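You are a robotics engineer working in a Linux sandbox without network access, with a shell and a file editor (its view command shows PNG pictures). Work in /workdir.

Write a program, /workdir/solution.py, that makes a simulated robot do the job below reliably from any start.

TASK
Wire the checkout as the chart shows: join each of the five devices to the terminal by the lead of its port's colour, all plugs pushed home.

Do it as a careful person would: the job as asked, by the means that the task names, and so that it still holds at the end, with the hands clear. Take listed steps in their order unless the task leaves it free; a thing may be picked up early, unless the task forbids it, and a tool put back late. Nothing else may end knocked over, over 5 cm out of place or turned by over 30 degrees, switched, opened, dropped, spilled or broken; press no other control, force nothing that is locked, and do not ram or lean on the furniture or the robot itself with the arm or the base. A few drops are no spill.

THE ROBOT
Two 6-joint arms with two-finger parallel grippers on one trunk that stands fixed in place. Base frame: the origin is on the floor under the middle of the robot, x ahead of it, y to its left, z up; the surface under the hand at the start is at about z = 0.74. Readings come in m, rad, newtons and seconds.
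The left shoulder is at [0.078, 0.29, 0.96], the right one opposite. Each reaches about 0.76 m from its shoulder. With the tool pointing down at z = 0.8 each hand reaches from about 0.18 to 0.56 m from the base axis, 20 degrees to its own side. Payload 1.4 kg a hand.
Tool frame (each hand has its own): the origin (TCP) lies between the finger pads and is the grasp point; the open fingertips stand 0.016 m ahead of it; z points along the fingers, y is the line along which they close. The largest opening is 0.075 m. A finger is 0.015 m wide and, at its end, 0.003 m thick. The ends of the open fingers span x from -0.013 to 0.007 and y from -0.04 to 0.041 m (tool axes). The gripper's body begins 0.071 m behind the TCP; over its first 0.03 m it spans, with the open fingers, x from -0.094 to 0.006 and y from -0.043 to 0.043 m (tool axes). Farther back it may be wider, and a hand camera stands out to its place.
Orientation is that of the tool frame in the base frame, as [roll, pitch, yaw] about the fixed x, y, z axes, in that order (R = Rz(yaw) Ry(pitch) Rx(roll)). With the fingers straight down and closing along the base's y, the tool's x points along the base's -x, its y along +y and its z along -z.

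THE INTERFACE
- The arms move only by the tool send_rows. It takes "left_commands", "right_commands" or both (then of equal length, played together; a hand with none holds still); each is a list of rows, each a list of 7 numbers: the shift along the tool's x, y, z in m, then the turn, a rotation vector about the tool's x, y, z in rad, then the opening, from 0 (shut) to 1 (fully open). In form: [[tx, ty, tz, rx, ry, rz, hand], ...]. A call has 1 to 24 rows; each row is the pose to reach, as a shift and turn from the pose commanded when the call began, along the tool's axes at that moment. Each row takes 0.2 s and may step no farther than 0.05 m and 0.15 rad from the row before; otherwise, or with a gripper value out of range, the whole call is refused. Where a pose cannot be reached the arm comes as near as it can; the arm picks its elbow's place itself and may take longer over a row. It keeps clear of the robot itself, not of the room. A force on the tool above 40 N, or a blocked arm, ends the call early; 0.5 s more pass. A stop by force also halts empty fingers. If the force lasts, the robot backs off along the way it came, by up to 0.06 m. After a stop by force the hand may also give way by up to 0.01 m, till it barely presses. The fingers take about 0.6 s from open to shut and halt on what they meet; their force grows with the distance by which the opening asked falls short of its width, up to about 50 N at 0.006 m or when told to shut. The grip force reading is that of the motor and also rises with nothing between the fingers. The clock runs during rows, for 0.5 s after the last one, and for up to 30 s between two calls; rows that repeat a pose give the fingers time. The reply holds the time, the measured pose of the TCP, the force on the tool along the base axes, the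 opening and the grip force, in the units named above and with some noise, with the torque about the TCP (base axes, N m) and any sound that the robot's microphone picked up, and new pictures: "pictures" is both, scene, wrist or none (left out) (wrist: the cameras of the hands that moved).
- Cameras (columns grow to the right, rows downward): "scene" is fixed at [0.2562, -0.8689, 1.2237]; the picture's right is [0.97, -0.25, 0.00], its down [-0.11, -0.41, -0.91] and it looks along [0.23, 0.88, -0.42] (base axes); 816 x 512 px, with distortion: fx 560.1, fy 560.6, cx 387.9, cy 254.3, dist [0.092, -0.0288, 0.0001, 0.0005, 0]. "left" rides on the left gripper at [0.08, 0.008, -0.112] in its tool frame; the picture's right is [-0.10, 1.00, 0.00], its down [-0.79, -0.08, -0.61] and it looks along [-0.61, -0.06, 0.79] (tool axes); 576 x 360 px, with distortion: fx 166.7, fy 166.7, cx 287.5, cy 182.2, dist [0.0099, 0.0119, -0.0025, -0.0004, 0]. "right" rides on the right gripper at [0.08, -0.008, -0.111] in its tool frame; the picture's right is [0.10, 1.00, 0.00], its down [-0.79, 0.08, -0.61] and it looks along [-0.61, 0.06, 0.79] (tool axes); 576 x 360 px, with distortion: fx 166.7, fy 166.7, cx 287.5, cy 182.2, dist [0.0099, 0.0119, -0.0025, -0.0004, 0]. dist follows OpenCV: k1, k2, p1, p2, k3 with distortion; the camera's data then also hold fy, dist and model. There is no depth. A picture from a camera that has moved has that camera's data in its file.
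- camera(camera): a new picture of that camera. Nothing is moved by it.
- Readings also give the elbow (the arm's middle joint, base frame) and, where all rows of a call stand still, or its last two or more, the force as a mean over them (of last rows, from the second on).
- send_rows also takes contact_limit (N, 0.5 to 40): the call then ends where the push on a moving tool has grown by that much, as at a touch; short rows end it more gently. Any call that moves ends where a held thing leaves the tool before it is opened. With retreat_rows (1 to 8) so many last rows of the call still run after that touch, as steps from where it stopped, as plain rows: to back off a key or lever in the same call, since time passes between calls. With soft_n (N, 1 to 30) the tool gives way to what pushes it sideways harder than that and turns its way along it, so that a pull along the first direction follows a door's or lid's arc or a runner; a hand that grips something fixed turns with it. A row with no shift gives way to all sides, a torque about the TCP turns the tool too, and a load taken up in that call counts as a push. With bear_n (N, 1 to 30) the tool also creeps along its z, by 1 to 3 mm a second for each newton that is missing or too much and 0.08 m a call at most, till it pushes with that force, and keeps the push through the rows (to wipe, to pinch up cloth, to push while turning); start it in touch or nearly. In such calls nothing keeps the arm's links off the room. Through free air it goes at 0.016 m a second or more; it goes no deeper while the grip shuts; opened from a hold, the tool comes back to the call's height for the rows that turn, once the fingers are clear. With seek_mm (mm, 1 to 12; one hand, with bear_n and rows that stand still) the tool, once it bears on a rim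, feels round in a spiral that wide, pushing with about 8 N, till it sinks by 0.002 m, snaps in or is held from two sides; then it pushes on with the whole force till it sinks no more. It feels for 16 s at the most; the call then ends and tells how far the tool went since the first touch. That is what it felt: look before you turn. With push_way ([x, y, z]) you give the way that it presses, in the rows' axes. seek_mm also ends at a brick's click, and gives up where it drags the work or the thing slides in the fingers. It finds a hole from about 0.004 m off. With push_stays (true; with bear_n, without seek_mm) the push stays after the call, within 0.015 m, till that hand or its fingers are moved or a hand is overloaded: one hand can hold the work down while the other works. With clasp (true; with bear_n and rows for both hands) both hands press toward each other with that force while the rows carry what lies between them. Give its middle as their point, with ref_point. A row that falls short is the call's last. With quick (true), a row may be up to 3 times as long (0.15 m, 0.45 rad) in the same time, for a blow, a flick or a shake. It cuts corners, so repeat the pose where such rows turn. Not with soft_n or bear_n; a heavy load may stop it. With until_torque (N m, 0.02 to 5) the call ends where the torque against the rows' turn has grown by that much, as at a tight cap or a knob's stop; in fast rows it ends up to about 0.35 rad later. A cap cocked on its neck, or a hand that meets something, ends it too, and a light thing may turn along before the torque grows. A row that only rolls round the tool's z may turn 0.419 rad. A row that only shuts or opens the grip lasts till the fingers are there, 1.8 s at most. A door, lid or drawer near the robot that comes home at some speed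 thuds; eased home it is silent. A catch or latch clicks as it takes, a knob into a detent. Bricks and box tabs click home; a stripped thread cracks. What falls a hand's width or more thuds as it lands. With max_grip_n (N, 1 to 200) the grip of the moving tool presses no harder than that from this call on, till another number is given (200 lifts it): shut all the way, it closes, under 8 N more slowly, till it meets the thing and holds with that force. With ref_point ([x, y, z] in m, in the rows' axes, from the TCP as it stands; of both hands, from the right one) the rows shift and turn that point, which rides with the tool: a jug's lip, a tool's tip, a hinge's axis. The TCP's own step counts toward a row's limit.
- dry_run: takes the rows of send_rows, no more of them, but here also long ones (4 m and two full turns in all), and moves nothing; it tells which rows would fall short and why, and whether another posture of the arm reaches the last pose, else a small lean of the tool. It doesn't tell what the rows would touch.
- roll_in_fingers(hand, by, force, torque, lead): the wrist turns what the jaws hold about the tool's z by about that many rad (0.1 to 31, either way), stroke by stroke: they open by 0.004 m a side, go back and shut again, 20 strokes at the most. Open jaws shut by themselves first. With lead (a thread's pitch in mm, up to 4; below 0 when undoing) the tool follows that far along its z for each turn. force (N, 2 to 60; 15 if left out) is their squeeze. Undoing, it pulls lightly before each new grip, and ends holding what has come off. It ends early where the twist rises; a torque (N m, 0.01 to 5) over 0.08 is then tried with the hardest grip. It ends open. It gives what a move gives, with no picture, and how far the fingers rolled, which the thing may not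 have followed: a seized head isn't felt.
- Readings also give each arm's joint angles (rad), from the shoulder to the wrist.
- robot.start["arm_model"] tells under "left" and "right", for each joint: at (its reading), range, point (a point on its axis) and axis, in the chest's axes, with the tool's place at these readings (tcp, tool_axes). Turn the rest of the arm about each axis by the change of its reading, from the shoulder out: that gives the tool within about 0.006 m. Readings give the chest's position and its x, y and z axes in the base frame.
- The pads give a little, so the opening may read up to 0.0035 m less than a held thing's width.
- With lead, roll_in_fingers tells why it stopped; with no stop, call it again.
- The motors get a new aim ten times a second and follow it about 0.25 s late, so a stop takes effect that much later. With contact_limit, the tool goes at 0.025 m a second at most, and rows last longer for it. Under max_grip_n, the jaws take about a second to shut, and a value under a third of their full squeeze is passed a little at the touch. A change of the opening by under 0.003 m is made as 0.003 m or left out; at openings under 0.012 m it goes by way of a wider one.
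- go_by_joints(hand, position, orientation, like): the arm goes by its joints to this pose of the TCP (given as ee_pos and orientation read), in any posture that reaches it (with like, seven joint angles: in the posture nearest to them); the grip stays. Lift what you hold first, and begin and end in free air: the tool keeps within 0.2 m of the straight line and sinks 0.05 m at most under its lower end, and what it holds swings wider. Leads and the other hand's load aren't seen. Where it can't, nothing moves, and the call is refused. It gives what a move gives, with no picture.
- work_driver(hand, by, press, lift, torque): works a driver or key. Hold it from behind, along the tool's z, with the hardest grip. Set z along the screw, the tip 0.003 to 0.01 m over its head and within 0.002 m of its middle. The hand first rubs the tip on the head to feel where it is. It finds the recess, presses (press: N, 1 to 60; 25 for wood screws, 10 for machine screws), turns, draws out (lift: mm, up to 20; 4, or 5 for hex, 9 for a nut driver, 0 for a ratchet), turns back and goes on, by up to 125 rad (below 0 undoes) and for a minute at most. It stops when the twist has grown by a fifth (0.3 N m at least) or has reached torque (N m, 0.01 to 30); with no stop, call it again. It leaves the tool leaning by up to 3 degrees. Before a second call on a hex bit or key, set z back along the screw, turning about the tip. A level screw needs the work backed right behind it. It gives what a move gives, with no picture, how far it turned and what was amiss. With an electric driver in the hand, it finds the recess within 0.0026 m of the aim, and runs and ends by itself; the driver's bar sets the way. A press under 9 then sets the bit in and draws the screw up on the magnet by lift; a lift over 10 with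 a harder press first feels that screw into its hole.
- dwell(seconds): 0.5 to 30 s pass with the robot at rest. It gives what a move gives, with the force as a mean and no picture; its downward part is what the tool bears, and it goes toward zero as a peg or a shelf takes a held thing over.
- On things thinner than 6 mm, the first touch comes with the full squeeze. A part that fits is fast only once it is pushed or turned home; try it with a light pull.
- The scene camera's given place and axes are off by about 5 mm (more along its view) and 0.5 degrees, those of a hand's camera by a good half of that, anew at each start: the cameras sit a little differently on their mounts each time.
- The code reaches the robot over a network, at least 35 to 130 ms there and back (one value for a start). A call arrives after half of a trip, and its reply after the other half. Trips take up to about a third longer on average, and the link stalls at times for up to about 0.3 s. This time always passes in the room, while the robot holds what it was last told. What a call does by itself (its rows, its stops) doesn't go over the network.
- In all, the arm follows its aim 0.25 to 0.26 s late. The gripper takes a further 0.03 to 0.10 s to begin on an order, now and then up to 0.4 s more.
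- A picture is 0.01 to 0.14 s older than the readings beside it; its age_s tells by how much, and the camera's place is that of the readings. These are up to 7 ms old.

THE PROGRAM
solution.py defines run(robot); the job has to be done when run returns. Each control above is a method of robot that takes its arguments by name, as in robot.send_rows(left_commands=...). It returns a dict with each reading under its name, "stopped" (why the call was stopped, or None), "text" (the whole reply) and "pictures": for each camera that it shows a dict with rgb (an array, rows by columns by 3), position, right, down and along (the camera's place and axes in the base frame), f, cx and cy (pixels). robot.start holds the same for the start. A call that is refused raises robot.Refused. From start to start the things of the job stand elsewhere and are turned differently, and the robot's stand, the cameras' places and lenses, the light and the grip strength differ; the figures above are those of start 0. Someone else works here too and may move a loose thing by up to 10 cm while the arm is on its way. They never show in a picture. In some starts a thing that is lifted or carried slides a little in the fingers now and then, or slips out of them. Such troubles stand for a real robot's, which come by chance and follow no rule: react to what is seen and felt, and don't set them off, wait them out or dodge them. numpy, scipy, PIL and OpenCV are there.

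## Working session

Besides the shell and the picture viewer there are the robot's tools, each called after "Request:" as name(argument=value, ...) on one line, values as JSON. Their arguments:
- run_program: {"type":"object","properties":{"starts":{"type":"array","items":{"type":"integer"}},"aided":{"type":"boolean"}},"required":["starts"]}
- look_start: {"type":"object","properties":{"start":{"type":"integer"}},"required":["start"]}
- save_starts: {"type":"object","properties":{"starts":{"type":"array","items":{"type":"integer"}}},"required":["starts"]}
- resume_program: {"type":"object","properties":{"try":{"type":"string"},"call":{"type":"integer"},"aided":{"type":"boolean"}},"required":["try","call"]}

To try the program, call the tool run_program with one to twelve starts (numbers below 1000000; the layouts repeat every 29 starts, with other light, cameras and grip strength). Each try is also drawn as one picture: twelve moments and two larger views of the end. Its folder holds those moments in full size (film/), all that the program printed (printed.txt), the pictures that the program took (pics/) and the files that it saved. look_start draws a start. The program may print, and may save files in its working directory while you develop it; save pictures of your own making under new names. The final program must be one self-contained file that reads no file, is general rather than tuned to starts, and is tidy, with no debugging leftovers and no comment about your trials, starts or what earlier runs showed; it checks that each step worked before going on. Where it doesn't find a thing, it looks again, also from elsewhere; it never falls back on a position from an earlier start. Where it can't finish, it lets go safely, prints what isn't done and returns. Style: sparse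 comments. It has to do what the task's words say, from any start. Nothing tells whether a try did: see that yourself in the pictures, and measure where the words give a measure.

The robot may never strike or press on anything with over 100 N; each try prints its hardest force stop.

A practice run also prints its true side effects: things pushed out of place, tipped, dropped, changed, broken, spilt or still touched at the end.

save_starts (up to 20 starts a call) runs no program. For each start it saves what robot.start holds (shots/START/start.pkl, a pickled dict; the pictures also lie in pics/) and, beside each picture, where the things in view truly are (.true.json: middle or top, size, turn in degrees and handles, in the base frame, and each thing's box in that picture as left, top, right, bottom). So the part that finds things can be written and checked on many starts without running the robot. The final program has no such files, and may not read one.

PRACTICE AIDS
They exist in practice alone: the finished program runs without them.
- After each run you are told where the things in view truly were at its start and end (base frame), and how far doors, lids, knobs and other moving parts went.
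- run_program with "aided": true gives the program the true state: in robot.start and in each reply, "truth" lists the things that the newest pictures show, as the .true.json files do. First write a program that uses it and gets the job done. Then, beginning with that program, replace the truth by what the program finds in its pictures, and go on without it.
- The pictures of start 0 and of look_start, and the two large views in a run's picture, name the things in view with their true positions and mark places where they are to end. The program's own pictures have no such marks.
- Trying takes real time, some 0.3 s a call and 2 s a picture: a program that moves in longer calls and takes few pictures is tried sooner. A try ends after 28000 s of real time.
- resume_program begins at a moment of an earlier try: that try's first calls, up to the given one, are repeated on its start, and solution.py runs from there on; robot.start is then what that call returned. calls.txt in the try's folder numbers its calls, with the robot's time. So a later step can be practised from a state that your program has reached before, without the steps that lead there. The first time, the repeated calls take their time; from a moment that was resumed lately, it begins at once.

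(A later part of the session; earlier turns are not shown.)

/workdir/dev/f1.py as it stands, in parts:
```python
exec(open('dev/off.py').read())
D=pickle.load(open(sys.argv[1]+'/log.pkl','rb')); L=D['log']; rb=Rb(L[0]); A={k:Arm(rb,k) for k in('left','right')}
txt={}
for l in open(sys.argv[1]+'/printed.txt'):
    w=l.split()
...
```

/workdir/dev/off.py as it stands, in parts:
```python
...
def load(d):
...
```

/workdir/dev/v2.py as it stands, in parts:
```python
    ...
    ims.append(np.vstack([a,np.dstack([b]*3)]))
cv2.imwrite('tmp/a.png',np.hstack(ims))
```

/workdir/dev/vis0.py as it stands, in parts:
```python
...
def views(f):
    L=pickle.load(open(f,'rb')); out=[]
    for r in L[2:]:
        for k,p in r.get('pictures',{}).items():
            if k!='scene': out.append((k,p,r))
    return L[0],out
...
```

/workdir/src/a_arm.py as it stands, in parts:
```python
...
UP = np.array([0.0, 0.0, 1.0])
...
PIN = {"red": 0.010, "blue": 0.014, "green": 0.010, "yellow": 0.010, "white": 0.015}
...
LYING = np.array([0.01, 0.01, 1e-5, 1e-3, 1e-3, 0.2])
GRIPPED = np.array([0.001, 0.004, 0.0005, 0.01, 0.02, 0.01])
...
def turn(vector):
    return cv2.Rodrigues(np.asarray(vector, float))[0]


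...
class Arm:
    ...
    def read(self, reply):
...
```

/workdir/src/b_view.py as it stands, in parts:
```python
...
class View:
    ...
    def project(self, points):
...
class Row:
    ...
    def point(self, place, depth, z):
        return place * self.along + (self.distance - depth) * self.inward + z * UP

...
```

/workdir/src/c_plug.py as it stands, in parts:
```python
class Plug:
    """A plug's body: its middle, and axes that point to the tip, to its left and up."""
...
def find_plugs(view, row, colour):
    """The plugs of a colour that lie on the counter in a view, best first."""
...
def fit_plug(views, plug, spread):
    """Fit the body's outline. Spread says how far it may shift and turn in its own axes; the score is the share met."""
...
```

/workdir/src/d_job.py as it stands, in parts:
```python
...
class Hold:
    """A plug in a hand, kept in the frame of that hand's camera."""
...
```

```bash
cd /workdir; cat > dev/h1.py <<'E'
exec(open('dev/off.py').read())
run=sys.argv[1]; row=load(run); L={r['call']:r for r in row.log[1:]}
print('row',row.yaw,row.distance,np.sort(row.places))
ev=[]
for l in open(run+'/printed.txt'):
    w=l.split()
    if len(w)>2 and w[0].isdigit(): ev.append((int(w[0]),w[1],w,l))
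def truth(n,colour,near):
    T=[t for t in L[n].get('truth',[]) if t['name']==colour+' plug']
    if not T: return None
    t=min(T,key=lambda t:np.linalg.norm(t['centre']-near)); yaw=np.radians(t['yaw']+90); pitch=np.radians(t['tilt']-90)
    ax=turn(yaw*UP)@turn([0,-pitch,0])
    return Plug(colour,np.array(t['centre'])-ax[:,0]*(PIN[colour]-0.01)/2,ax)
def err(p,t): return '%s p%5.1f tip %s'%(np.round((p.middle-t.middle)@t.axes*1000,1),np.degrees(p.axes[2,0]-t.axes[2,0]),np.round((p.tip-t.tip)@t.axes*1000,1))
np.set_printoptions(formatter={'float':lambda x:'%5.1f'%x})
holds=None
for i,(n,tag,w,l) in enumerate(ev):
    if tag=='====': colour=w[3]; kind=w[2]; holds=None
    if tag=='low' and kind=='wire':
        low=row.by[n]; hov=row.views[row.views.index(low)-1]
        mid=np.array([float(x) for x in l[l.index('[')+1:l.index(']')].split()])
        c=[p for p in find_plugs(hov,row,colour) if np.linalg.norm(p.middle-mid)<0.02]
        if not c: continue
        p0=c[0]; p1=fit_plug([low],p0,LYING*[0.2,0.5,1,1,1,0.3]); t=truth(n,colour,mid)
        print('==',n,colour,low.arm.name,'yaw %.0f'%np.degrees(p1.yaw),'hover',err(p0,t)[:20],'low',err(p1,t)[:20])
    if tag=='hold' and kind=='wire' and c:
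        v=row.by[n]; across=v.tool[:,1]; m=p1.middle+across*((v.tcp-p1.middle)@across)
        a=Plug(colour,m,turn(np.arctan2(-across[0],across[1])*UP)); b=fit_plug([v],a,GRIPPED); cc=fit_plug([v],a,GRIPPED*[4,1,0.01,0.01,0.01,1]); t=truth(n,colour,m)
        holds=[Hold(v,x) for x in (a,b,cc)]; k=0
        print('  hold',n,' | '.join(err(x,t) for x in (a,b,cc)))
    if tag=='step' and n in row.by and holds and k<1:
        v=row.by[n]; k+=1
        ps=[Plug(colour,v.eye+v.R@h.middle,v.R@h.axes) for h in holds]; t=truth(n,colour,ps[0].middle)
        if t: print('  step',n,' | '.join(err(x,t) for x in ps))
E
python3 dev/h1.py runs/018_start0
```

```text
row -0.007320240302923452 0.5170826850913383 [-0.3076 -0.2272 -0.1468 -0.0738 -0.0376 -0.0016  0.0345  0.0705  0.1414  0.243 ]
== 87 blue left yaw 14 hover [ -4.7  -1.9  -0.2]  low [ -3.7  -2.2  -0.2] 
  hold 91 [ -3.4  -0.4  -0.2] p  0.0 tip [ -3.4  -0.2  -0.2] | [ -3.2  -2.8   0.1] p  0.0 tip [ -3.2  -2.5   0.1] | [ -2.5  -3.0  -0.2] p  0.0 tip [ -2.5  -2.7  -0.2]
  step 100 [ -2.3  -2.9  -1.3] p -0.7 tip [ -2.3  -2.8  -1.6] | [ -2.0  -5.3  -1.0] p -0.7 tip [ -2.0  -5.1  -1.3] | [ -1.3  -5.5  -1.3] p -0.7 tip [ -1.4  -5.4  -1.6]
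== 268 blue left yaw -38 hover [ -0.8  -8.2  -0.2]  low [ -0.6  -8.3  -0.2] 
  hold 272 [ -0.5  -6.0  -0.2] p  0.0 tip [ -0.5  -6.4  -0.2] | [  0.3  -8.7   0.5] p  0.2 tip [  0.3  -9.0   0.6] | [  2.1  -9.0  -0.2] p  0.0 tip [  2.1  -9.3  -0.2]
  step 281 [ -5.8  -1.6  -0.9] p -1.0 tip [ -5.8  -1.6  -1.4] | [ -4.9  -4.3  -0.2] p -0.8 tip [ -4.9  -4.2  -0.6] | [ -3.2  -4.6  -0.9] p -1.0 tip [ -3.2  -4.6  -1.4]
== 509 blue left yaw -39 hover [ -2.0  -8.5  -0.2]  low [ -0.9  -8.7  -0.2] 
  hold 514 [ -0.0  -6.7  -0.2] p -1.0 tip [ -0.0  -6.3  -0.7] | [ -0.3  -9.3   0.1] p -0.0 tip [ -0.3  -9.0   0.1] | [  0.6  -9.4  -0.2] p -1.0 tip [  0.6  -9.1  -0.7]
  step 523 [ -3.7  -2.2  -0.8] p -0.8 tip [ -3.7  -1.8  -1.3] | [ -4.0  -4.7  -0.5] p  0.1 tip [ -4.0  -4.4  -0.5] | [ -3.1  -4.8  -0.8] p -0.8 tip [ -3.1  -4.5  -1.2]
== 630 white right yaw -12 hover [ -5.5  -6.7  -0.2]  low [ -4.7  -6.7  -0.2] 
  hold 635 [ -5.5  -9.3  -0.2] p  0.0 tip [ -5.5  -9.5  -0.2] | [ -5.2  -6.8   0.2] p -0.8 tip [ -5.2  -7.1  -0.2] | [ -4.1  -6.8  -0.2] p -0.0 tip [ -4.1  -7.2  -0.2]
  step 644 [ -7.4  -8.2   0.5] p -0.7 tip [ -7.4  -8.7   0.2] | [ -7.0  -5.7   0.9] p -1.5 tip [ -7.0  -6.3   0.1] | [ -6.0  -5.7   0.5] p -0.7 tip [ -6.0  -6.3   0.2]
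== 865 yellow right yaw 7 hover [ -6.4  -2.1  -1.8]  low [ -3.7  -2.7  -1.9] 
  hold 869 [ -3.5  -6.5  -0.2] p  0.0 tip [ -3.5  -7.3  -0.2] | [ -5.7  -3.1  -0.9] p  0.3 tip [ -5.7  -4.2  -0.7] | [ -7.5  -3.2  -0.2] p  0.0 tip [ -7.5  -4.2  -0.2]
  step 880 [  1.4  -7.8  -1.9] p  1.1 tip [  1.4  -8.1  -1.4] | [ -0.8  -4.5  -2.6] p  1.4 tip [ -0.8  -5.0  -2.0] | [ -2.6  -4.6  -1.9] p  1.1 tip [ -2.6  -5.1  -1.5]
== 984 yellow right yaw -64 hover [  3.4  -9.3  -0.2]  low [  4.4  -8.9  -0.2] 
  hold 988 [  4.8 -12.2  -0.1] p  1.0 tip [  4.8 -12.2   0.3] | [  5.3  -9.1   0.4] p  1.3 tip [  5.3  -9.3   1.0] | [  6.8  -9.2  -0.1] p  1.0 tip [  6.8  -9.3   0.4]
  step 997 [ -7.2  -8.0  -0.6] p -0.4 tip [ -7.2  -8.1  -0.8] | [ -6.7  -4.9  -0.1] p -0.1 tip [ -6.7  -5.2  -0.1] | [ -5.3  -5.0  -0.6] p -0.4 tip [ -5.3  -5.2  -0.8]
== 1056 white right yaw 2 hover [ -8.6  -2.1  -0.2]  low [ -7.6  -2.6  -0.2] 
  hold 1060 [ -7.4  -6.7  -0.2] p  0.0 tip [ -7.4  -6.2  -0.2] | [ -7.0  -3.7   0.5] p -0.5 tip [ -7.0  -3.6   0.2] | [ -5.5  -3.4  -0.2] p -0.0 tip [ -5.5  -3.2  -0.2]
  step 1069 [ -6.6  -7.8  -2.9] p  0.7 tip [ -6.6  -7.9  -2.5] | [ -6.2  -4.9  -2.1] p  0.2 tip [ -6.2  -5.2  -2.0] | [ -4.6  -4.6  -2.8] p  0.7 tip [ -4.6  -4.9  -2.4]
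== 1120 white right yaw -45 hover [ -0.5  -9.1  -0.2]  low [ -0.1  -8.8  -0.2] 
  hold 1124 [ -0.1 -12.0  -0.2] p  0.0 tip [ -0.1 -12.0  -0.2] | [  0.8  -9.5   0.3] p -0.4 tip [  0.8  -9.6   0.1] | [  2.3  -9.6  -0.2] p -0.0 tip [  2.3  -9.6  -0.2]
  step 1133 [ -8.3  -8.8   0.4] p  0.0 tip [ -8.3  -9.0   0.4] | [ -7.4  -6.4   0.9] p -0.3 tip [ -7.4  -6.5   0.7] | [ -6.0  -6.4   0.4] p  0.0 tip [ -6.0  -6.6   0.4]
== 1370 white right yaw -15 hover [ -6.8  -6.6  -0.2]  low [ -4.5  -6.3  -0.2] 
  hold 1375 [ -4.3  -9.3  -0.2] p  0.0 tip [ -4.3 -10.3  -0.2] | [ -4.4  -6.6   0.1] p  0.3 tip [ -4.4  -7.7   0.3] | [ -3.9  -6.6  -0.2] p  0.0 tip [ -3.9  -7.8  -0.2]
  step 1384 [ -7.4  -8.3  -0.7] p  0.2 tip [ -7.4  -9.0  -0.7] | [ -7.5  -5.6  -0.4] p  0.5 tip [ -7.5  -6.4  -0.2] | [ -7.0  -5.6  -0.7] p  0.2 tip [ -7.0  -6.4  -0.7]
== 1639 green left yaw -15 hover [ -2.9  -4.5  -0.2]  low [ -1.7  -4.5  -0.2] 
  hold 1643 [ -1.9  -2.6  -0.2] p  0.0 tip [ -1.9  -2.1  -0.2] | [ -1.7  -5.0  -0.1] p -0.2 tip [ -1.8  -4.4  -0.2] | [ -1.4  -5.0  -0.2] p -0.0 tip [ -1.4  -4.4  -0.2]
  step 1654 [ -5.7  -2.8   0.7] p -0.1 tip [ -5.7  -2.7   0.7] | [ -5.6  -5.2   0.8] p -0.3 tip [ -5.6  -5.0   0.6] | [ -5.3  -5.2   0.7] p -0.1 tip [ -5.3  -5.0   0.6]
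== 1861 green right yaw 57 hover [ -4.6   8.0  -1.4]  low [ -3.7   7.5  -1.4] 
  hold 1866 [ -4.9   3.4  -1.5] p  4.0 tip [ -4.9   2.9   0.2] | [ -4.0   6.6  -0.8] p  3.2 tip [ -4.0   6.0   0.6] | [ -1.7   6.7  -1.3] p  4.0 tip [ -1.8   6.1   0.4]
  step 1875 [ -5.3  -7.8  -1.9] p  3.1 tip [ -5.4  -8.3  -0.5] | [ -4.4  -4.6  -1.1] p  2.3 tip [ -4.4  -5.2  -0.1] | [ -2.2  -4.4  -1.7] p  3.1 tip [ -2.2  -5.1  -0.3]
== 2220 red left yaw -3 hover [ -5.8  -3.5  -0.2]  low [ -4.5  -3.7  -0.2] 
  hold 2224 [ -4.7  -1.2  -0.2] p  0.0 tip [ -4.7  -1.3  -0.2] | [ -4.5  -3.8   0.3] p -0.0 tip [ -4.5  -3.9   0.3] | [ -3.4  -3.9  -0.2] p  0.0 tip [ -3.4  -4.1  -0.2]
  step 2233 [ -3.3  -2.1  -2.6] p -0.4 tip [ -3.3  -2.2  -2.7] | [ -3.2  -4.7  -2.1] p -0.4 tip [ -3.2  -4.8  -2.2] | [ -2.0  -4.8  -2.6] p -0.4 tip [ -2.0  -4.9  -2.7]
== 2292 red left yaw 23 hover [ -5.9  -2.1  -0.2]  low [ -4.9  -2.7  -0.2] 
  hold 2296 [ -7.8  -0.4  -0.5] p  2.0 tip [ -7.8  -1.0   0.4] | [ -6.4  -2.8   0.4] p  0.8 tip [ -6.4  -3.3   0.7] | [ -4.3  -2.9  -0.3] p  2.0 tip [ -4.3  -3.3   0.5]
  step 2305 [ -7.6  -2.9  -1.0] p  1.9 tip [ -7.6  -3.1  -0.1] | [ -6.1  -5.2  -0.1] p  0.8 tip [ -6.1  -5.3   0.2] | [ -4.1  -5.3  -0.8] p  1.9 tip [ -4.1  -5.3  -0.0]
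```

```bash
cd /workdir; python3 - <<'E'
s=open('dev/h1.py').read()
s=s.replace("""    T=[t for t in L[n].get('truth',[]) if t['name']==colour+' plug']
""","""    T=[dict(t,centre=row.point(t['centre'][1]-0.0018,0.524-t['centre'][0],t['centre'][2]),yaw=t['yaw']+np.degrees(row.yaw)) for t in L[n].get('truth',[]) if t['name']==colour+' plug']
""")
open('dev/h1.py','w').write(s)
E
python3 dev/h1.py runs/018_start0
```

```text
row -0.007320240302923452 0.5170826850913383 [-0.3076 -0.2272 -0.1468 -0.0738 -0.0376 -0.0016  0.0345  0.0705  0.1414  0.243 ]
== 87 blue left yaw 14 hover [  1.8   1.3  -0.2]  low [  2.9   1.0  -0.2] 
  hold 91 [  3.1   2.9  -0.2] p  0.0 tip [  3.1   3.3  -0.2] | [  3.3   0.5   0.1] p  0.0 tip [  3.3   1.0   0.1] | [  4.0   0.3  -0.2] p  0.0 tip [  4.0   0.8  -0.2]
  step 100 [  2.8   2.6  -1.5] p -0.7 tip [  2.8   2.9  -1.8] | [  3.0   0.1  -1.2] p -0.7 tip [  3.0   0.5  -1.5] | [  3.7  -0.0  -1.5] p -0.7 tip [  3.7   0.3  -1.8]
== 268 blue left yaw -38 hover [  0.9  -0.6  -0.2]  low [  1.2  -0.7  -0.2] 
  hold 272 [  1.2   1.7  -0.2] p  0.0 tip [  1.2   1.5  -0.2] | [  2.0  -1.1   0.5] p  0.2 tip [  2.0  -1.1   0.6] | [  3.8  -1.4  -0.2] p  0.0 tip [  3.8  -1.5  -0.2]
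  step 281 [  0.9   3.7  -1.3] p -1.0 tip [  0.9   3.9  -1.8] | [  1.7   1.0  -0.7] p -0.8 tip [  1.7   1.3  -1.1] | [  3.5   0.7  -1.4] p -1.0 tip [  3.5   1.0  -1.9]
== 509 blue left yaw -39 hover [ -0.2  -0.6  -0.2]  low [  0.8  -0.9  -0.2] 
  hold 514 [  1.6   1.2  -0.2] p -1.0 tip [  1.6   1.8  -0.7] | [  1.3  -1.4   0.1] p -0.0 tip [  1.3  -0.8   0.1] | [  2.2  -1.5  -0.2] p -1.0 tip [  2.2  -0.9  -0.7]
  step 523 [  2.8   3.3  -0.9] p -0.8 tip [  2.8   3.9  -1.4] | [  2.6   0.7  -0.6] p  0.1 tip [  2.6   1.3  -0.6] | [  3.5   0.6  -0.9] p -0.8 tip [  3.5   1.2  -1.4]
== 630 white right yaw -12 hover [  2.0  -0.1  -0.2]  low [  2.8  -0.1  -0.2] 
  hold 635 [  2.0  -2.8  -0.2] p  0.0 tip [  2.0  -2.8  -0.2] | [  2.3  -0.2   0.2] p -0.8 tip [  2.3  -0.4  -0.2] | [  3.4  -0.3  -0.2] p -0.0 tip [  3.4  -0.4  -0.2]
  step 644 [  1.8  -2.9   0.1] p -0.7 tip [  1.8  -3.1  -0.3] | [  2.2  -0.3   0.5] p -1.5 tip [  2.2  -0.7  -0.3] | [  3.2  -0.4   0.0] p -0.7 tip [  3.2  -0.8  -0.3]
== 865 yellow right yaw 7 hover [  3.7   1.1  -2.5]  low [  6.5   0.5  -2.7] 
  hold 869 [  6.8  -3.7  -0.2] p  0.0 tip [  6.8  -4.3  -0.2] | [  4.6  -0.3  -0.9] p  0.3 tip [  4.6  -1.2  -0.7] | [  2.8  -0.4  -0.2] p  0.0 tip [  2.7  -1.3  -0.2]
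  step 880 [  8.5  -2.5  -1.6] p  1.1 tip [  8.5  -2.7  -1.2] | [  6.2   0.7  -2.3] p  1.4 tip [  6.2   0.4  -1.7] | [  4.4   0.6  -1.7] p  1.1 tip [  4.4   0.3  -1.2]
== 984 yellow right yaw -64 hover [  2.6  -0.2  -0.2]  low [  3.5   0.3  -0.2] 
  hold 988 [  4.0  -3.1  -0.1] p  1.0 tip [  4.0  -2.8   0.3] | [  4.5   0.0   0.4] p  1.3 tip [  4.5   0.1   1.0] | [  5.9   0.0  -0.1] p  1.0 tip [  5.9   0.1   0.3]
  step 997 [  1.5  -2.8  -0.9] p -0.4 tip [  1.5  -2.7  -1.1] | [  2.0   0.3  -0.4] p -0.1 tip [  2.0   0.2  -0.4] | [  3.4   0.2  -0.9] p -0.4 tip [  3.4   0.2  -1.1]
== 1056 white right yaw 2 hover [  0.1   1.4  -0.2]  low [  1.1   0.9  -0.2] 
  hold 1060 [  1.0  -2.4  -0.2] p  0.0 tip [  1.0  -1.8  -0.2] | [  1.3   0.5   0.5] p -0.5 tip [  1.3   0.9   0.2] | [  2.8   0.9  -0.2] p -0.0 tip [  2.8   1.3  -0.2]
  step 1069 [  0.8  -2.5  -1.7] p  0.7 tip [  0.8  -2.3  -1.3] | [  1.2   0.5  -1.0] p  0.2 tip [  1.2   0.3  -0.9] | [  2.7   0.8  -1.6] p  0.7 tip [  2.7   0.7  -1.3]
== 1120 white right yaw -45 hover [  2.0   0.3  -0.2]  low [  2.4   0.6  -0.2] 
  hold 1124 [  2.4  -2.6  -0.2] p  0.0 tip [  2.4  -2.4  -0.2] | [  3.3  -0.1   0.3] p -0.4 tip [  3.3   0.0   0.1] | [  4.8  -0.2  -0.2] p -0.0 tip [  4.8   0.0  -0.2]
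  step 1133 [  0.9  -3.5   0.2] p  0.0 tip [  0.9  -3.4   0.2] | [  1.7  -1.0   0.7] p -0.3 tip [  1.7  -1.0   0.5] | [  3.2  -1.1   0.2] p  0.0 tip [  3.2  -1.0   0.3]
== 1370 white right yaw -15 hover [  0.5   0.2  -0.2]  low [  2.8   0.5  -0.2] 
  hold 1375 [  3.0  -2.4  -0.2] p  0.0 tip [  2.9  -3.2  -0.2] | [  2.8   0.3   0.1] p  0.3 tip [  2.8  -0.6   0.3] | [  3.3   0.3  -0.2] p  0.0 tip [  3.3  -0.6  -0.2]
  step 1384 [  1.9  -3.1  -0.6] p  0.2 tip [  1.9  -3.7  -0.5] | [  1.8  -0.4  -0.3] p  0.5 tip [  1.7  -1.0  -0.0] | [  2.3  -0.4  -0.6] p  0.2 tip [  2.3  -1.1  -0.5]
== 1639 green left yaw -15 hover [  0.8   1.2  -0.2]  low [  2.0   1.2  -0.2] 
  hold 1643 [  1.7   3.1  -0.2] p  0.0 tip [  1.7   3.9  -0.2] | [  1.9   0.7  -0.1] p -0.2 tip [  1.9   1.5  -0.2] | [  2.2   0.7  -0.2] p -0.0 tip [  2.2   1.5  -0.2]
  step 1654 [  2.1   2.7   0.0] p -0.1 tip [  2.1   3.0  -0.0] | [  2.3   0.3   0.1] p -0.3 tip [  2.3   0.7  -0.0] | [  2.6   0.3  -0.0] p -0.1 tip [  2.6   0.7  -0.0]
== 1861 green right yaw 57 hover [  2.5   4.1  -1.1]  low [  3.4   3.6  -1.0] 
  hold 1866 [  2.4  -0.3  -1.0] p  4.0 tip [  2.3  -0.5   0.7] | [  3.2   3.0  -0.3] p  3.2 tip [  3.2   2.6   1.1] | [  5.5   3.1  -0.8] p  4.0 tip [  5.4   2.7   0.9]
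  step 1875 [  2.8  -2.6  -2.3] p  3.1 tip [  2.8  -2.9  -0.9] | [  3.7   0.7  -1.6] p  2.3 tip [  3.7   0.2  -0.5] | [  5.9   0.8  -2.1] p  3.1 tip [  5.9   0.4  -0.7]
== 2220 red left yaw -3 hover [  1.0   1.0  -0.2]  low [  2.2   0.8  -0.2] 
  hold 2224 [  2.1   3.4  -0.2] p  0.0 tip [  2.1   3.4  -0.2] | [  2.3   0.8   0.3] p -0.0 tip [  2.3   0.8   0.3] | [  3.4   0.7  -0.2] p  0.0 tip [  3.4   0.7  -0.2]
  step 2233 [  3.1   3.2  -2.0] p -0.4 tip [  3.1   3.4  -2.2] | [  3.2   0.6  -1.5] p -0.4 tip [  3.2   0.8  -1.7] | [  4.4   0.5  -2.0] p -0.4 tip [  4.4   0.7  -2.2]
== 2292 red left yaw 23 hover [  1.2   0.2  -0.2]  low [  2.3  -0.3  -0.2] 
  hold 2296 [ -0.6   2.0  -0.2] p  2.0 tip [ -0.6   1.5   0.6] | [  0.8  -0.4   0.6] p  0.8 tip [  0.8  -0.7   1.0] | [  2.9  -0.5  -0.1] p  2.0 tip [  2.9  -0.7   0.8]
  step 2305 [ -1.7   2.5  -1.1] p  1.9 tip [ -1.7   2.4  -0.2] | [ -0.2   0.2  -0.2] p  0.8 tip [ -0.2   0.2   0.1] | [  1.8   0.1  -1.0] p  1.9 tip [  1.8   0.2  -0.1]
```

```bash
cd /workdir; python3 - <<'E'
import pickle
D=pickle.load(open('runs/018_start0/log.pkl','rb'))
for n in range(99,121):
    r=D['log'][n]
    print(n,bool(r.get('pictures')),[(t['centre'],t['tilt']) for t in r.get('truth',[]) if t['name']=='blue plug'])
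print(D['log'][100]['truth'])
E
python3 dev/w1.py runs/018_start0 625 1606 5.9 | grep -E "TRUE|F 6.0" | cut -c1-130 | head -150
```

```text
99 False [([0.486, 0.244, 0.775], 92), ([0.431, 0.1, 0.748], 90)]
100 True [([0.487, 0.244, 0.775], 92), ([0.431, 0.101, 0.748], 90)]
101 False [([0.488, 0.245, 0.775], 92), ([0.432, 0.101, 0.748], 90)]
102 False [([0.49, 0.244, 0.775], 91), ([0.432, 0.101, 0.748], 90)]
103 False [([0.491, 0.244, 0.775], 91), ([0.432, 0.101, 0.748], 90)]
104 False [([0.492, 0.245, 0.775], 91), ([0.432, 0.101, 0.748], 90)]
105 False [([0.492, 0.245, 0.775], 91), ([0.432, 0.101, 0.748], 90)]
106 False [([0.492, 0.245, 0.775], 91), ([0.432, 0.101, 0.748], 90)]
107 False [([0.492, 0.245, 0.775], 91), ([0.432, 0.101, 0.748], 90)]
108 False [([0.492, 0.245, 0.775], 91), ([0.432, 0.101, 0.748], 90)]
109 False [([0.495, 0.245, 0.775], 92), ([0.432, 0.102, 0.748], 90)]
110 False [([0.495, 0.245, 0.775], 92), ([0.432, 0.102, 0.748], 90)]
111 False [([0.498, 0.245, 0.777], 92), ([0.433, 0.102, 0.748], 90)]
112 False [([0.498, 0.245, 0.777], 92), ([0.433, 0.102, 0.748], 90)]
113 False [([0.498, 0.245, 0.776], 92), ([0.433, 0.102, 0.748], 90)]
114 False [([0.501, 0.245, 0.773], 91), ([0.433, 0.103, 0.748], 90)]
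115 True [([0.502, 0.245, 0.773], 91), ([0.433, 0.103, 0.748], 90)]
116 False [([0.502, 0.245, 0.773], 92), ([0.433, 0.103, 0.748], 90)]
117 False [([0.505, 0.245, 0.773], 92), ([0.434, 0.103, 0.748], 90)]
118 False [([0.505, 0.245, 0.774], 91), ([0.434, 0.103, 0.748], 90)]
119 False [([0.506, 0.245, 0.774], 91), ([0.434, 0.103, 0.748], 90)]
120 True [([0.506, 0.245, 0.774], 91), ([0.434, 0.103, 0.748], 90)]
[{'name': 'blue lead', 'centre': [0.428, 0.181, 0.752], 'corners': [[0.41, 0.115, 0.748], [0.461, 0.244, 0.774], [0.423, 0.245, 0.769], [0.377, 0.141, 0.744]], 'top_z': 0.774}, {'name': 'blue plug', 'centre': [0.487, 0.244, 0.775], 'size': [0.018, 0.016, 0.054], 'yaw': -91.0, 'tilt': 92, 'foot_top_z': [0.766, 0.783]}, {'name': 'blue plug', 'centre': [0.431, 0.101, 0.748], 'size': [0.018, 0.016, 0.054], 'yaw': -123.0, 'tilt': 90, 'foot_top_z': [0.74, 0.756]}, {'name': 'red lead', 'centre': [0.365, -0.032, 0.743], 'corners': [[0.365, -0.094, 0.743], [0.406, -0.072, 0.748], [0.353, 0.016, 0.748], [0.311, -0.001, 0.743]], 'top_z': 0.748}, {'name': 'red plug', 'centre': [0.377, 0.019, 0.748], 'size': [0.018, 0.016, 0.05], 'yaw': -82.0, 'tilt': 90, 'foot_top_z': [0.74, 0.756]}, {'name': 'red plug', 'centre': [0.425, -0.057, 0.748], 'size': [0.018, 0.016, 0.05], 'yaw': -52.0, 'tilt': 90, 'foot_top_z': [0.74, 0.756]}, {'name': 'green lead', 'centre': [0.377, 0.311, 0.743], 'corners': [[0.355, 0.262, 0.748], [0.426, 0.341, 0.748], [0.395, 0.375, 0.743], [0.315, 0.289, 0.742]], 'top_z': 0.748}, {'name': 'green plug', 'centre': [0.439, 0.321, 0.748], 'size': [0.018, 0.016, 0.05], 'yaw': -149.0, 'tilt': 90, 'foot_top_z': [0.74, 0.756]}, {'name': 'green plug', 'centre': [0.378, 0.256, 0.748], 'size': [0.018, 0.016, 0.05], 'yaw': -105.0, 'tilt': 90, 'foot_top_z': [0.74, 0.756]}, {'name':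 'yellow lead', 'centre': [0.455, -0.379, 0.743], 'corners': [[0.442, -0.436, 0.744], [0.483, -0.427, 0.748], [0.495, -0.349, 0.742], [0.409, -0.344, 0.744]], 'top_z': 0.748}, {'name': 'yellow plug', 'centre': [0.469, -0.317, 0.748], 'size': [0.018, 0.016, 0.05], 'yaw': -70.0, 'tilt': 90, 'foot_top_z': [0.74, 0.756]}, {'name': 'yellow plug', 'centre': [0.506, -0.418, 0.748], 'size': [0.018, 0.016, 0.05], 'yaw': -70.0, 'tilt': 90, 'foot_top_z': [0.74, 0.756]}, {'name': 'white lead', 'centre': [0.396, -0.177, 0.743], 'corners': [[0.395, -0.233, 0.748], [0.45, -0.176, 0.742], [0.375, -0.123, 0.744], [0.356, -0.219, 0.744]], 'top_z': 0.748}, {'name': 'white plug', 'centre': [0.443, -0.132, 0.748], 'size': [0.018, 0.016, 0.055], 'yaw': -102.0, 'tilt': 90, 'foot_top_z': [0.74, 0.756]}, {'name': 'white plug', 'centre': [0.421, -0.238, 0.748], 'size': [0.018, 0.016, 0.055], 'yaw': -102.0, 'tilt': 90, 'foot_top_z': [0.74, 0.756]}, {'name': 'orange t-shirt', 'centre': [0.461, -0.558, 0.766], 'corners': [[0.426, -0.669, 0.745], [0.54, -0.62, 0.771], [0.552, -0.459, 0.748], [0.351, -0.524, 0.748]], 'top_z': 0.813, 'own_corners': [[0.468, -0.54, 0.741], [0.41, -0.574, 0.741], [0.374, -0.596, 0.745], [0.534, -0.492, 0.741]], 'lies_open': 0.24, 'neck': [0.346, -0.558, 0.741]}]
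635 hold moved [-4.5  2.3  2.8] [-0.1  4.2  0.4] tip [-4.6  2.5  0.6] score 0.75 | TRUE [0.422, -0.237, 0.748] -102.0 90 [0.74, 0.
638 check moved [-0.1 -0.1 -0.4] [ 0.1 -1.8 -0. ] tip [-0.1 -0.1  0.6] score 0.6 | TRUE [0.463, -0.304, 0.802] -91.0 95 [0.792, 0.
644   step [-8.1 -0.5  0. ] [0.1 0.1 0.1] | TRUE [0.491, -0.306, 0.772] -90.0 93 [0.763, 0.782]
656   lean [4.2 1.1 1.6] [-0.1 -0.7  0.1] F 6.0 10.9 | lag 0.053 0.177 step 0.013 0.040 [10.8 -0.6 -1.9] [0.26 0.71 0.13] dt 0.8  
657   step [2.9 0.2 0.1] [-0.2 -0.4 -0.1] | TRUE [0.502, -0.305, 0.773] -91.0 93 [0.763, 0.782]
662   step [7.  0.1 0.7] [ 0.1  0.3 -0. ] | TRUE [0.506, -0.305, 0.773] -90.0 92 [0.764, 0.782]
666 check moved [ 0.   0.3 -0.2] [0.  1.4 0. ] tip [-0.   0.3 -0.9] score 0.73 f | TRUE [0.473, -0.304, 0.8] -90.0 89 [0.792, 0.80
672   step [-7.2 -0.3 -0.3] [-0.1 -0.2  0. ] | TRUE [0.492, -0.306, 0.772] -90.0 90 [0.764, 0.78]
691   step [-1.4 -0.1 -4.1] [-0.1  0.4 -0.1] | TRUE [0.498, -0.306, 0.769] -91.0 90 [0.761, 0.777]
693   step [-1.7 -0.3 -4.1] [-0.2  0.4 -0.1] | TRUE [0.497, -0.306, 0.769] -91.0 90 [0.76, 0.777]
697 check moved [-0.7 -0.3  1.1] [-0.3  5.9 -0.8] tip [-0.9 -0.7 -2. ] score 0.7 | TRUE [0.476, -0.304, 0.803] -90.0 91 [0.794, 0.
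703   step [-7.5  0.5  1.8] [ 0.  -0.1  0.2] | TRUE [0.493, -0.304, 0.774] -89.0 96 [0.763, 0.785]
722   lean [ 1.1 -0.4  1.3] [ 0.  -0.1 -0.1] F 6.0 9.5 | lag 0.056 0.177 step 0.013 0.043 [11.2 -1.2  0.9] [0.09 1.16 0.26] dt 0.8
723   step [-0.3 -0.3 -0.6] [-0.1  0.3 -0. ] | TRUE [0.5, -0.305, 0.771] -90.0 96 [0.761, 0.782]
725   step [-0.4 -0.4 -0.8] [-0.1  0.4  0. ] | TRUE [0.5, -0.305, 0.771] -90.0 96 [0.761, 0.782]
729 check moved [-0.   0.  -0.4] [ 0.   0.2 -0. ] tip [-0.   0.  -0.4] score 0.7 | TRUE [0.472, -0.305, 0.798] -90.0 96 [0.787, 0.
735   step [-8.1  1.4  0.9] [ 0.2 -0.   0.1] | TRUE [0.492, -0.304, 0.773] -89.0 96 [0.762, 0.784]
749   lean [1.4 2.1 0.6] [ 0.1 -0.   0.2] F 6.0 4.6 | lag 0.053 0.163 step 0.013 0.044 [13.2 -1.2  0.4] [0.31 1.61 0.4 ] dt 0.9  
750   step [ 0.2 -0.2 -1.1] [-0.2  0.2  0. ] | TRUE [0.5, -0.305, 0.771] -90.0 96 [0.761, 0.782]
752   step [ 0.4  0.2 -0.9] [-0.2  0.3  0.1] | TRUE [0.5, -0.305, 0.771] -90.0 96 [0.76, 0.782]
756 check moved [ 0.  -0.   0.1] [-0.1  0.4 -0. ] tip [ 0.  -0.  -0.1] score 0.6 | TRUE [0.472, -0.302, 0.8] -89.0 97 [0.789, 0.81
762   step [-7.4 -1.4  0.7] [-0.3 -0.3  0. ] | TRUE [0.493, -0.306, 0.773] -90.0 97 [0.762, 0.784]
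785   step [-2.5 -2.9 -3.5] [-0.3  0.7 -0.2] | TRUE [0.498, -0.308, 0.769] -90.0 96 [0.758, 0.78]
786   step [-2.5 -2.9 -3.6] [-0.3  0.7 -0.2] | TRUE [0.498, -0.308, 0.769] -90.0 96 [0.758, 0.78]
790 check moved [-0.1 -0.1  0.2] [ 0.  -0.5 -0. ] tip [-0.1 -0.1  0.5] score 0.6 | TRUE [0.475, -0.303, 0.802] -89.0 97 [0.79, 0.8
796   step [-8.2 -1.3 -2.6] [-0.2 -0.1 -0.3] | TRUE [0.492, -0.306, 0.769] -90.0 96 [0.759, 0.78]
816   step [-0.3  0.7 -3. ] [0.1 0.4 0.1] | TRUE [0.498, -0.305, 0.77] -90.0 96 [0.759, 0.781]
817   step [-0.4  0.7 -3. ] [0.1 0.4 0.1] | TRUE [0.498, -0.305, 0.77] -90.0 96 [0.759, 0.781]
821 check moved [-0.   0.   0.5] [-0.   0.8 -0. ] tip [-0.  -0.   0.1] score 0.6 | TRUE [0.473, -0.305, 0.8] -90.0 97 [0.789, 0.81
827   step [-7.9 -0.3  2.7] [-0.1 -0.3  0.1] | TRUE [0.492, -0.305, 0.774] -89.0 98 [0.763, 0.786]
845   lean [-5.6  0.4 -3.9] [0.1 1.9 0.1] F 6.0 -0.6 | lag 0.062 0.200 step 0.014 0.045 [3.8 0.5 4.8] [-0.24  0.12 -0.09] dt 1.3 S
846   step [-4.1 -0.5 -2.9] [-0.1  1.3 -0. ] | TRUE [0.496, -0.305, 0.769] -90.0 96 [0.759, 0.78]
847   step [-4.1 -0.5 -2.8] [-0.1  1.3 -0. ] | TRUE [0.496, -0.305, 0.769] -90.0 96 [0.759, 0.78]
869 hold moved [-2.5  3.  -0.8] [-0.2 -0.3 -0.5] tip [-2.5  2.7 -0.7] score 0.86 | TRUE [0.403, -0.356, 0.748] -79.0 90 [0.74, 0.7
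874 check moved [-0.3  0.2 -0.2] [-0.1 -0.8 -0.2] tip [-0.3  0.1  0.1] score 0.7 | TRUE [0.465, 0.006, 0.811] -89.0 90 [0.802, 0.8
880   step [-7.2  0.7  0.5] [ 0.  -0.1  0.1] | TRUE [0.487, 0.0, 0.777] -89.0 88 [0.768, 0.786]
894   lean [ 7.5 -0.4  3.1] [ 0.1 -0.3 -0.2] F 6.0 12.9 | lag 0.031 0.103 step 0.011 0.035 [19.5 10.8 -2. ] [-2.19  3.42 -0.61] dt
895   step [5.8 0.2 2.4] [-0.  -0.1 -0.1] | TRUE [0.5, 0.0, 0.779] -89.0 89 [0.77, 0.788]
900   step [ 5.7 -7.7 -0.3] [-0.4  1.1 -0.7] | TRUE [0.5, -0.008, 0.777] -90.0 87 [0.768, 0.786]
904 check moved [-0.2  0.3  0.3] [-0.   0.5 -0.2] tip [-0.2  0.2  0.1] score 0.8 | TRUE [0.469, 0.001, 0.805] -89.0 90 [0.797, 0.8
910   step [-8.4  2.1 -0.9] [0.4 0.  0.1] | TRUE [0.486, 0.001, 0.776] -89.0 89 [0.767, 0.784]
925   lean [ 8.8 -1.3 -0.7] [ 0.  -0.5 -0.2] F 6.0 11.6 | lag 0.031 0.083 step 0.012 0.037 [19.8  9.9  1.3] [-2.32  4.14 -0.63] dt
926   step [ 7.1 -0.3 -1.8] [ 0.1 -0.3 -0. ] | TRUE [0.501, -0.001, 0.774] -89.0 89 [0.766, 0.783]
931   step [14.4  0.1 -1.8] [ 0.4 -0.7 -0.3] | TRUE [0.508, 0.0, 0.774] -89.0 90 [0.766, 0.783]
945 hold moved [-0.3  3.2  0.3] [-0.1 -0.6 -0.3] tip [-0.3  3.1  0.5] score 0.67 | TRUE [0.442, -0.177, 0.748] -80.0 91 [0.74, 0.7
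967 hold moved [-4.9  0.5  2.9] [-0.1  0.9  0.2] tip [-4.9  0.6  2.5] score 0.62 | TRUE [0.391, -0.118, 0.748] -160.0 90 [0.74, 0.
988 hold moved [-2.9  3.5  2.2] [-0.1  1.7 -1.5] tip [-2.9  2.9  1.5] score 0.74 | TRUE [0.415, -0.122, 0.748] -154.0 89 [0.74, 0.
991 check moved [ 0.1  0.2 -0.2] [ 0.2 -0.3  0.1] tip [ 0.1  0.2 -0.1] score 0.7 | TRUE [0.472, -0.22, 0.802] -89.0 92 [0.793, 0.8
997   step [-8.   0.7  0.2] [ 0.2 -0.3 -0. ] | TRUE [0.493, -0.225, 0.773] -89.0 92 [0.764, 0.782]
1013   lean [ 3.3 -0.1  1.5] [-0.  -0.3 -0.1] F 6.0 8.3 | lag 0.048 0.158 step 0.013 0.045 [16.1  2.8 -3.9] [-0.36  1.78  0.07] dt
1014   step [ 1.5 -0.4  0.1] [-0.  0.  0.] | TRUE [0.502, -0.226, 0.773] -89.0 91 [0.765, 0.782]
1016   step [ 1.6 -0.3  0.1] [-0.  0.  0.] | TRUE [0.502, -0.226, 0.773] -89.0 91 [0.765, 0.782]
1020 check moved [ 0.2 -0.2  0.3] [0.1 1.2 0.1] tip [ 0.2 -0.2 -0.2] score 0.62  | TRUE [0.477, -0.225, 0.805] -89.0 92 [0.796, 0.
1026   step [-7.1  0.2 -0.1] [-0.1 -0.2 -0.3] | TRUE [0.493, -0.225, 0.773] -89.0 93 [0.763, 0.782]
1041   lean [ 3.7 -0.1  0.7] [-0.3 -0.  -0.2] F 6.0 9.1 | lag 0.048 0.158 step 0.013 0.045 [18.8  2.8 -5.7] [-0.33  2.05  0.13] dt
1042   step [ 2.  -0.7 -0.1] [-0.4  0.3 -0.1] | TRUE [0.503, -0.226, 0.773] -89.0 92 [0.764, 0.782]
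1047   step [ 7.7 -0.2  0.2] [-0.1 -0.5 -0.5] | TRUE [0.508, -0.225, 0.773] -89.0 93 [0.763, 0.782]
1060 hold moved [0.3 3.3 0.7] [-0.4  0.5 -0.6] tip [0.3 3.  0.4] score 0.90 from | TRUE [0.365, -0.185, 0.748] -89.0 90 [0.74, 0.7
1063 check moved [-2.2  0.2 -0. ] [-0.3 -8.6 -0. ] tip [-2.6  0.2  4.4] score 0. | TRUE [0.475, -0.072, 0.819] -90.0 93 [0.809, 0.
1069   step [-8.4  1.2  0.7] [-0.1  0.3 -0.2] | TRUE [0.49, -0.071, 0.775] -90.0 81 [0.762, 0.787]
1081   lean [ 2.2 -0.4  0.4] [-0.1  0.1 -0.1] F 6.0 4.9 | lag 0.044 0.157 step 0.013 0.046 [ 8.9  1.7 -1.4] [-0.27  0.67 -0.07] dt
1082   step [ 0.1  0.3 -0.9] [-0.1  0.4  0. ] | TRUE [0.498, -0.072, 0.773] -89.0 81 [0.761, 0.785]
1084   step [-0.   0.2 -1.1] [-0.   0.6  0.1] | TRUE [0.498, -0.072, 0.773] -89.0 81 [0.761, 0.785]
1088 check moved [0.2 0.1 0.5] [-0.5  9.6  0.1] tip [-0.2  0.2 -4.5] score 0.79  | TRUE [0.476, -0.068, 0.808] -89.0 83 [0.796, 0.
1094   step [-5.8  0.6  0.1] [ 0.3 -0.3  0.1] | TRUE [0.492, -0.072, 0.774] -89.0 91 [0.765, 0.782]
1104   lean [ 5.4 -0.4  0.9] [-0.1 -0.4 -0.2] F 6.0 9.1 | lag 0.038 0.134 step 0.012 0.045 [ 8.4  1.4 -2.1] [-0.05  0.51 -0.01] dt
1105   step [ 3.8 -0.1 -0.1] [-0.2 -0.2 -0.1] | TRUE [0.501, -0.072, 0.773] -90.0 91 [0.765, 0.782]
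1110   step [13.5 -0.2  0.1] [ 0.7 -1.  -0.5] | TRUE [0.511, -0.072, 0.773] -90.0 92 [0.764, 0.782]
1124 hold moved [0.9 2.3 0.5] [-0.1  0.3 -0.1] tip [0.9 2.3 0.3] score 0.59 from | TRUE [0.431, -0.2, 0.748] -135.0 90 [0.74, 0.75
1127 check moved [-5.   0.1  1.7] [-0.6  0.3 -0.2] tip [-5.   0.   1.6] score 0. | TRUE [0.455, -0.277, 0.796] -87.0 89 [0.787, 0.
1133   step [-6.4 -1.2  0.7] [-0.1 -0.5 -0. ] | TRUE [0.494, -0.306, 0.772] -90.0 91 [0.764, 0.781]
1153   step [-2.8  0.9 -2.3] [0.1 0.6 0.1] | TRUE [0.497, -0.304, 0.77] -90.0 90 [0.762, 0.778]
1154   step [-2.8  0.9 -2.3] [0.1 0.6 0.1] | TRUE [0.497, -0.304, 0.77] -90.0 90 [0.762, 0.778]
1158 check moved [ 0.1  0.1 -0.1] [-0.2  1.3  0.1] tip [ 0.1  0.1 -0.8] score 0. | TRUE [0.476, -0.304, 0.802] -90.0 91 [0.793, 0.
1164   step [-7.5 -1.4 -0.4] [-0.1 -0.1 -0.1] | TRUE [0.493, -0.306, 0.772] -90.0 92 [0.763, 0.781]
1183   step [-10.6  25.5  -8.3] [5.4 2.4 3.1] | TRUE [0.491, -0.279, 0.765] -88.0 89 [0.756, 0.774]
1184   step [-10.6  25.6  -8.3] [5.4 2.4 3.1] | TRUE [0.491, -0.28, 0.765] -88.0 89 [0.756, 0.774]
1188 check moved [ 4.7 -0.4  0.1] [-0.2  5.7  0.9] tip [ 4.5  0.1 -2.9] score 0. | TRUE [0.478, -0.307, 0.804] -91.0 93 [0.795, 0.
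1194   step [-8.2 -0.2  0.9] [ 0.2 -0.  -0.3] | TRUE [0.488, -0.305, 0.773] -92.0 97 [0.761, 0.784]
1210   lean [3.1 0.7 2.3] [0.2 0.1 0.2] F 6.0 7.4 | lag 0.048 0.154 step 0.013 0.042 [11.2 -0.3 -1.8] [0.27 0.85 0.15] dt 0.8  
1211   step [1.6 0.2 0.9] [0.  0.3 0. ] | TRUE [0.498, -0.305, 0.773] -91.0 97 [0.762, 0.785]
1213   step [1.3 0.3 0.3] [0.  0.5 0. ] | TRUE [0.497, -0.305, 0.773] -91.0 97 [0.762, 0.784]
1217 check moved [-0.1  0.8 -0.5] [ 0.1 -0.9 -0.1] tip [-0.1  0.8  0. ] score 0. | TRUE [0.467, -0.304, 0.799] -91.0 97 [0.788, 0.
1223   step [-7.7  0.5  0.4] [-0.1 -0.1  0. ] | TRUE [0.488, -0.305, 0.773] -91.0 96 [0.762, 0.784]
1237   lean [4.  2.1 0.8] [-0.  -0.2  0.1] F 6.0 6.1 | lag 0.047 0.148 step 0.013 0.039 [14.1 -1.4 -1.8] [0.45 1.58 0.41] dt 0.8  
1238   step [ 2.6  1.  -0.7] [-0.2  0.1 -0.1] | TRUE [0.499, -0.305, 0.772] -91.0 96 [0.761, 0.783]
1242   step [ 5.6  0.7 -1.3] [-0.3 -0.1 -0.1] | TRUE [0.502, -0.305, 0.771] -91.0 96 [0.76, 0.782]
1246 check moved [-6.   0.1  0.3] [-0.1 -5.1 -0.7] tip [-6.1 -0.3  3. ] score 0. | TRUE [0.472, -0.302, 0.803] -90.0 97 [0.791, 0.
1252   step [-8.6 -2.7 -0.4] [0.  0.3 0. ] | TRUE [0.493, -0.308, 0.771] -90.0 91 [0.763, 0.78]
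1275   step [-1.4  0.8  0.3] [0.5 0.3 0.3] | TRUE [0.499, -0.306, 0.773] -90.0 91 [0.764, 0.782]
1276   step [-1.4  0.7  0.2] [0.5 0.4 0.3] | TRUE [0.499, -0.306, 0.773] -90.0 91 [0.764, 0.782]
1280 check moved [-0.  -0.5 -0.1] [-0.  -0.8  0. ] tip [-0.  -0.5  0.4] score 0. | TRUE [0.475, -0.309, 0.801] -90.0 92 [0.792, 0.
1286   step [-7.9  2.3 -1.6] [0.2 0.  0.4] | TRUE [0.494, -0.303, 0.77] -89.0 91 [0.761, 0.779]
1309   step [-4.3  0.8 -5. ] [0.1 0.7 0.2] | TRUE [0.498, -0.304, 0.767] -90.0 90 [0.759, 0.775]
1310   step [-4.3  0.8 -5. ] [0.1 0.7 0.3] | TRUE [0.498, -0.304, 0.767] -90.0 90 [0.759, 0.775]
1314 check moved [-0.2  0.2 -0.6] [ 0.1 -2.7 -0. ] tip [-0.3  0.2  0.8] score 0. | TRUE [0.477, -0.307, 0.803] -90.0 92 [0.794, 0.
1320   step [-8.  -0.2  3. ] [ 0.1 -0.   0.1] | TRUE [0.494, -0.305, 0.775] -90.0 88 [0.766, 0.784]
1342   step [-2.1  0.5  2. ] [0.  0.4 0.2] | TRUE [0.499, -0.305, 0.774] -90.0 88 [0.765, 0.784]
1343   step [-2.1  0.5  2. ] [0.  0.4 0.1] | TRUE [0.499, -0.305, 0.774] -90.0 88 [0.765, 0.784]
1375 hold moved [-0.1  2.5  0.3] [-0.3 -0.2 -0.1] tip [-0.1  2.4  0.4] score 0.7 | TRUE [0.44, -0.233, 0.748] -104.0 90 [0.74, 0.7
1378 check moved [-0.1  0.3 -0.1] [-0.  -0.8 -0. ] tip [-0.1  0.2  0.3] score 0. | TRUE [0.464, -0.3, 0.806] -89.0 90 [0.797, 0.81
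1384   step [-8.  -1.5 -0.3] [-0.3 -0.2 -0.1] | TRUE [0.487, -0.307, 0.774] -89.0 89 [0.765, 0.782]
1398   lean [7.6 0.6 2.1] [ 0.2 -0.5 -0.1] F 6.0 9.7 | lag 0.044 0.141 step 0.014 0.040 [12.9  0.2 -1.6] [-0.09  1.61  0.08] dt 0.
1399   step [ 6.1 -0.3  0.3] [ 0.1 -0.2 -0.2] | TRUE [0.501, -0.306, 0.774] -89.0 89 [0.766, 0.783]
1404   step [11.3 -0.2  0.5] [ 0.  -0.2 -0.2] | TRUE [0.506, -0.306, 0.774] -89.0 89 [0.766, 0.783]
1408 check moved [-5.9 -0.2  1.6] [-0.3 -2.1 -1. ] tip [-6.  -0.7  2.7] score 0. | TRUE [0.472, -0.304, 0.807] -89.0 90 [0.799, 0.
1414   step [-8.9 -0.2 -1.8] [-0.  -0.1  0.3] | TRUE [0.492, -0.305, 0.771] -88.0 87 [0.761, 0.78]
1437   step [-2.9  0.  -3.1] [-0.1  0.6 -0.1] | TRUE [0.498, -0.305, 0.77] -89.0 86 [0.76, 0.779]
1438   step [-3.   0.  -3.1] [-0.1  0.6 -0.1] | TRUE [0.498, -0.305, 0.769] -89.0 86 [0.76, 0.779]
1442 check moved [ 0.1 -0.3  0.3] [-0.   2.7 -0. ] tip [ 0.1 -0.4 -1.1] score 0. | TRUE [0.477, -0.304, 0.803] -88.0 88 [0.794, 0.
1448   step [-7.2 -0.4  3. ] [-0.  -0.1 -0.1] | TRUE [0.493, -0.305, 0.775] -89.0 90 [0.767, 0.784]
1469   step [-1.2 -0.4  0.7] [-0.1  0.6 -0. ] | TRUE [0.499, -0.305, 0.774] -89.0 89 [0.765, 0.782]
1470   step [-1.2 -0.3  0.7] [-0.1  0.6 -0. ] | TRUE [0.499, -0.305, 0.774] -89.0 89 [0.765, 0.782]
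1474 check moved [-1.6  0.6 -0.4] [-0.4 -6.4  0.6] tip [-1.8  0.9  2.9] score 0. | TRUE [0.479, -0.304, 0.804] -88.0 91 [0.796, 0.
1480   step [-9.6  1.5 -0.8] [ 0.3  0.3 -0.2] | TRUE [0.492, -0.304, 0.771] -90.0 83 [0.76, 0.783]
1503   step [-4.4  1.  -2.2] [-0.1  0.7 -0.1] | TRUE [0.498, -0.305, 0.77] -89.0 83 [0.758, 0.782]
1504   step [-4.3  0.9 -2.2] [-0.1  0.7 -0.1] | TRUE [0.498, -0.305, 0.77] -89.0 83 [0.758, 0.782]
1508 check moved [ 0.9 -0.4  0.8] [0.1 7.2 0.3] tip [ 0.7 -0.2 -2.9] score 0.71  | TRUE [0.481, -0.302, 0.805] -89.0 85 [0.794, 0.
1514   step [-7.4 -1.7  0.5] [-0.1 -0.2  0. ] | TRUE [0.494, -0.307, 0.772] -90.0 91 [0.764, 0.781]
1537   step [-3.8 -1.9 -2.3] [-0.1  0.7  0. ] | TRUE [0.497, -0.307, 0.77] -90.0 90 [0.762, 0.778]
1538   step [-3.8 -1.9 -2.3] [-0.1  0.7 -0. ] | TRUE [0.497, -0.307, 0.77] -90.0 90 [0.762, 0.778]
1542 check moved [-0.3  0.  -0.8] [ 0.  -4.  -0.1] tip [-0.4 -0.   1.3] score 0. | TRUE [0.478, -0.306, 0.802] -89.0 92 [0.793, 0.
1548   step [-8.   0.8 -2.8] [0.2 0.2 0.2] | TRUE [0.494, -0.304, 0.77] -89.0 87 [0.76, 0.779]
1571   step [-4.2 -0.1 -4.6] [-0.1  0.6  0. ] | TRUE [0.498, -0.305, 0.768] -90.0 86 [0.758, 0.778]
1572   step [-4.2 -0.2 -4.6] [-0.1  0.6  0. ] | TRUE [0.498, -0.305, 0.768] -90.0 86 [0.758, 0.778]
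1576 check moved [ 0.  -0.   0.2] [ 0.   0.6 -0.1] tip [ 0.  -0.1 -0.1] score 0. | TRUE [0.48, -0.304, 0.805] -89.0 88 [0.796, 0.8
1582   step [-7.8 -0.4  2.1] [ 0.2 -0.1  0. ] | TRUE [0.494, -0.305, 0.774] -90.0 87 [0.765, 0.784]
1601   lean [5.9 0.2 3.6] [-0.  -0.9 -0.1] F 6.0 15.0 | lag 0.053 0.178 step 0.014 0.037 [21.6 -1.3 -6. ] [0.22 2.7  0.41] dt 0.8 
1602   step [4.9 0.  2.6] [ 0.  -0.7 -0. ] | TRUE [0.506, -0.305, 0.775] -90.0 88 [0.766, 0.784]
```

```bash
cd /workdir; cat > dev/h2.py <<'E'
exec(open('dev/off.py').read())
run=sys.argv[1]; row=load(run); ims=[]
for n in map(int,sys.argv[2:]):
    v=row.by[n]; c=v.project(v.tcp+0.016*v.tool[:,2]).astype(int)
    im=v.rgb[c[1]-42:c[1]+28,c[0]-35:c[0]+35]
    im=cv2.resize(np.clip(im[...,::-1]*1.3,0,255).astype(np.uint8),None,fx=4,fy=4,interpolation=cv2.INTER_CUBIC)
    cv2.putText(im,str(n),(3,14),0,0.5,(255,255,255)); ims.append(im)
while len(ims)%6: ims.append(ims[0]*0)
cv2.imwrite('tmp/a.png',np.vstack([np.hstack(ims[i:i+6]) for i in range(0,len(ims),6)]))
E
python3 dev/h2.py runs/018_start0 91 94 100 635 638 644 869 874 880 1060 1063 1069 1643 1648 1654 2224 2227 2233 988 991 997 1124 1127 1133
```

```text
(no output)
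```

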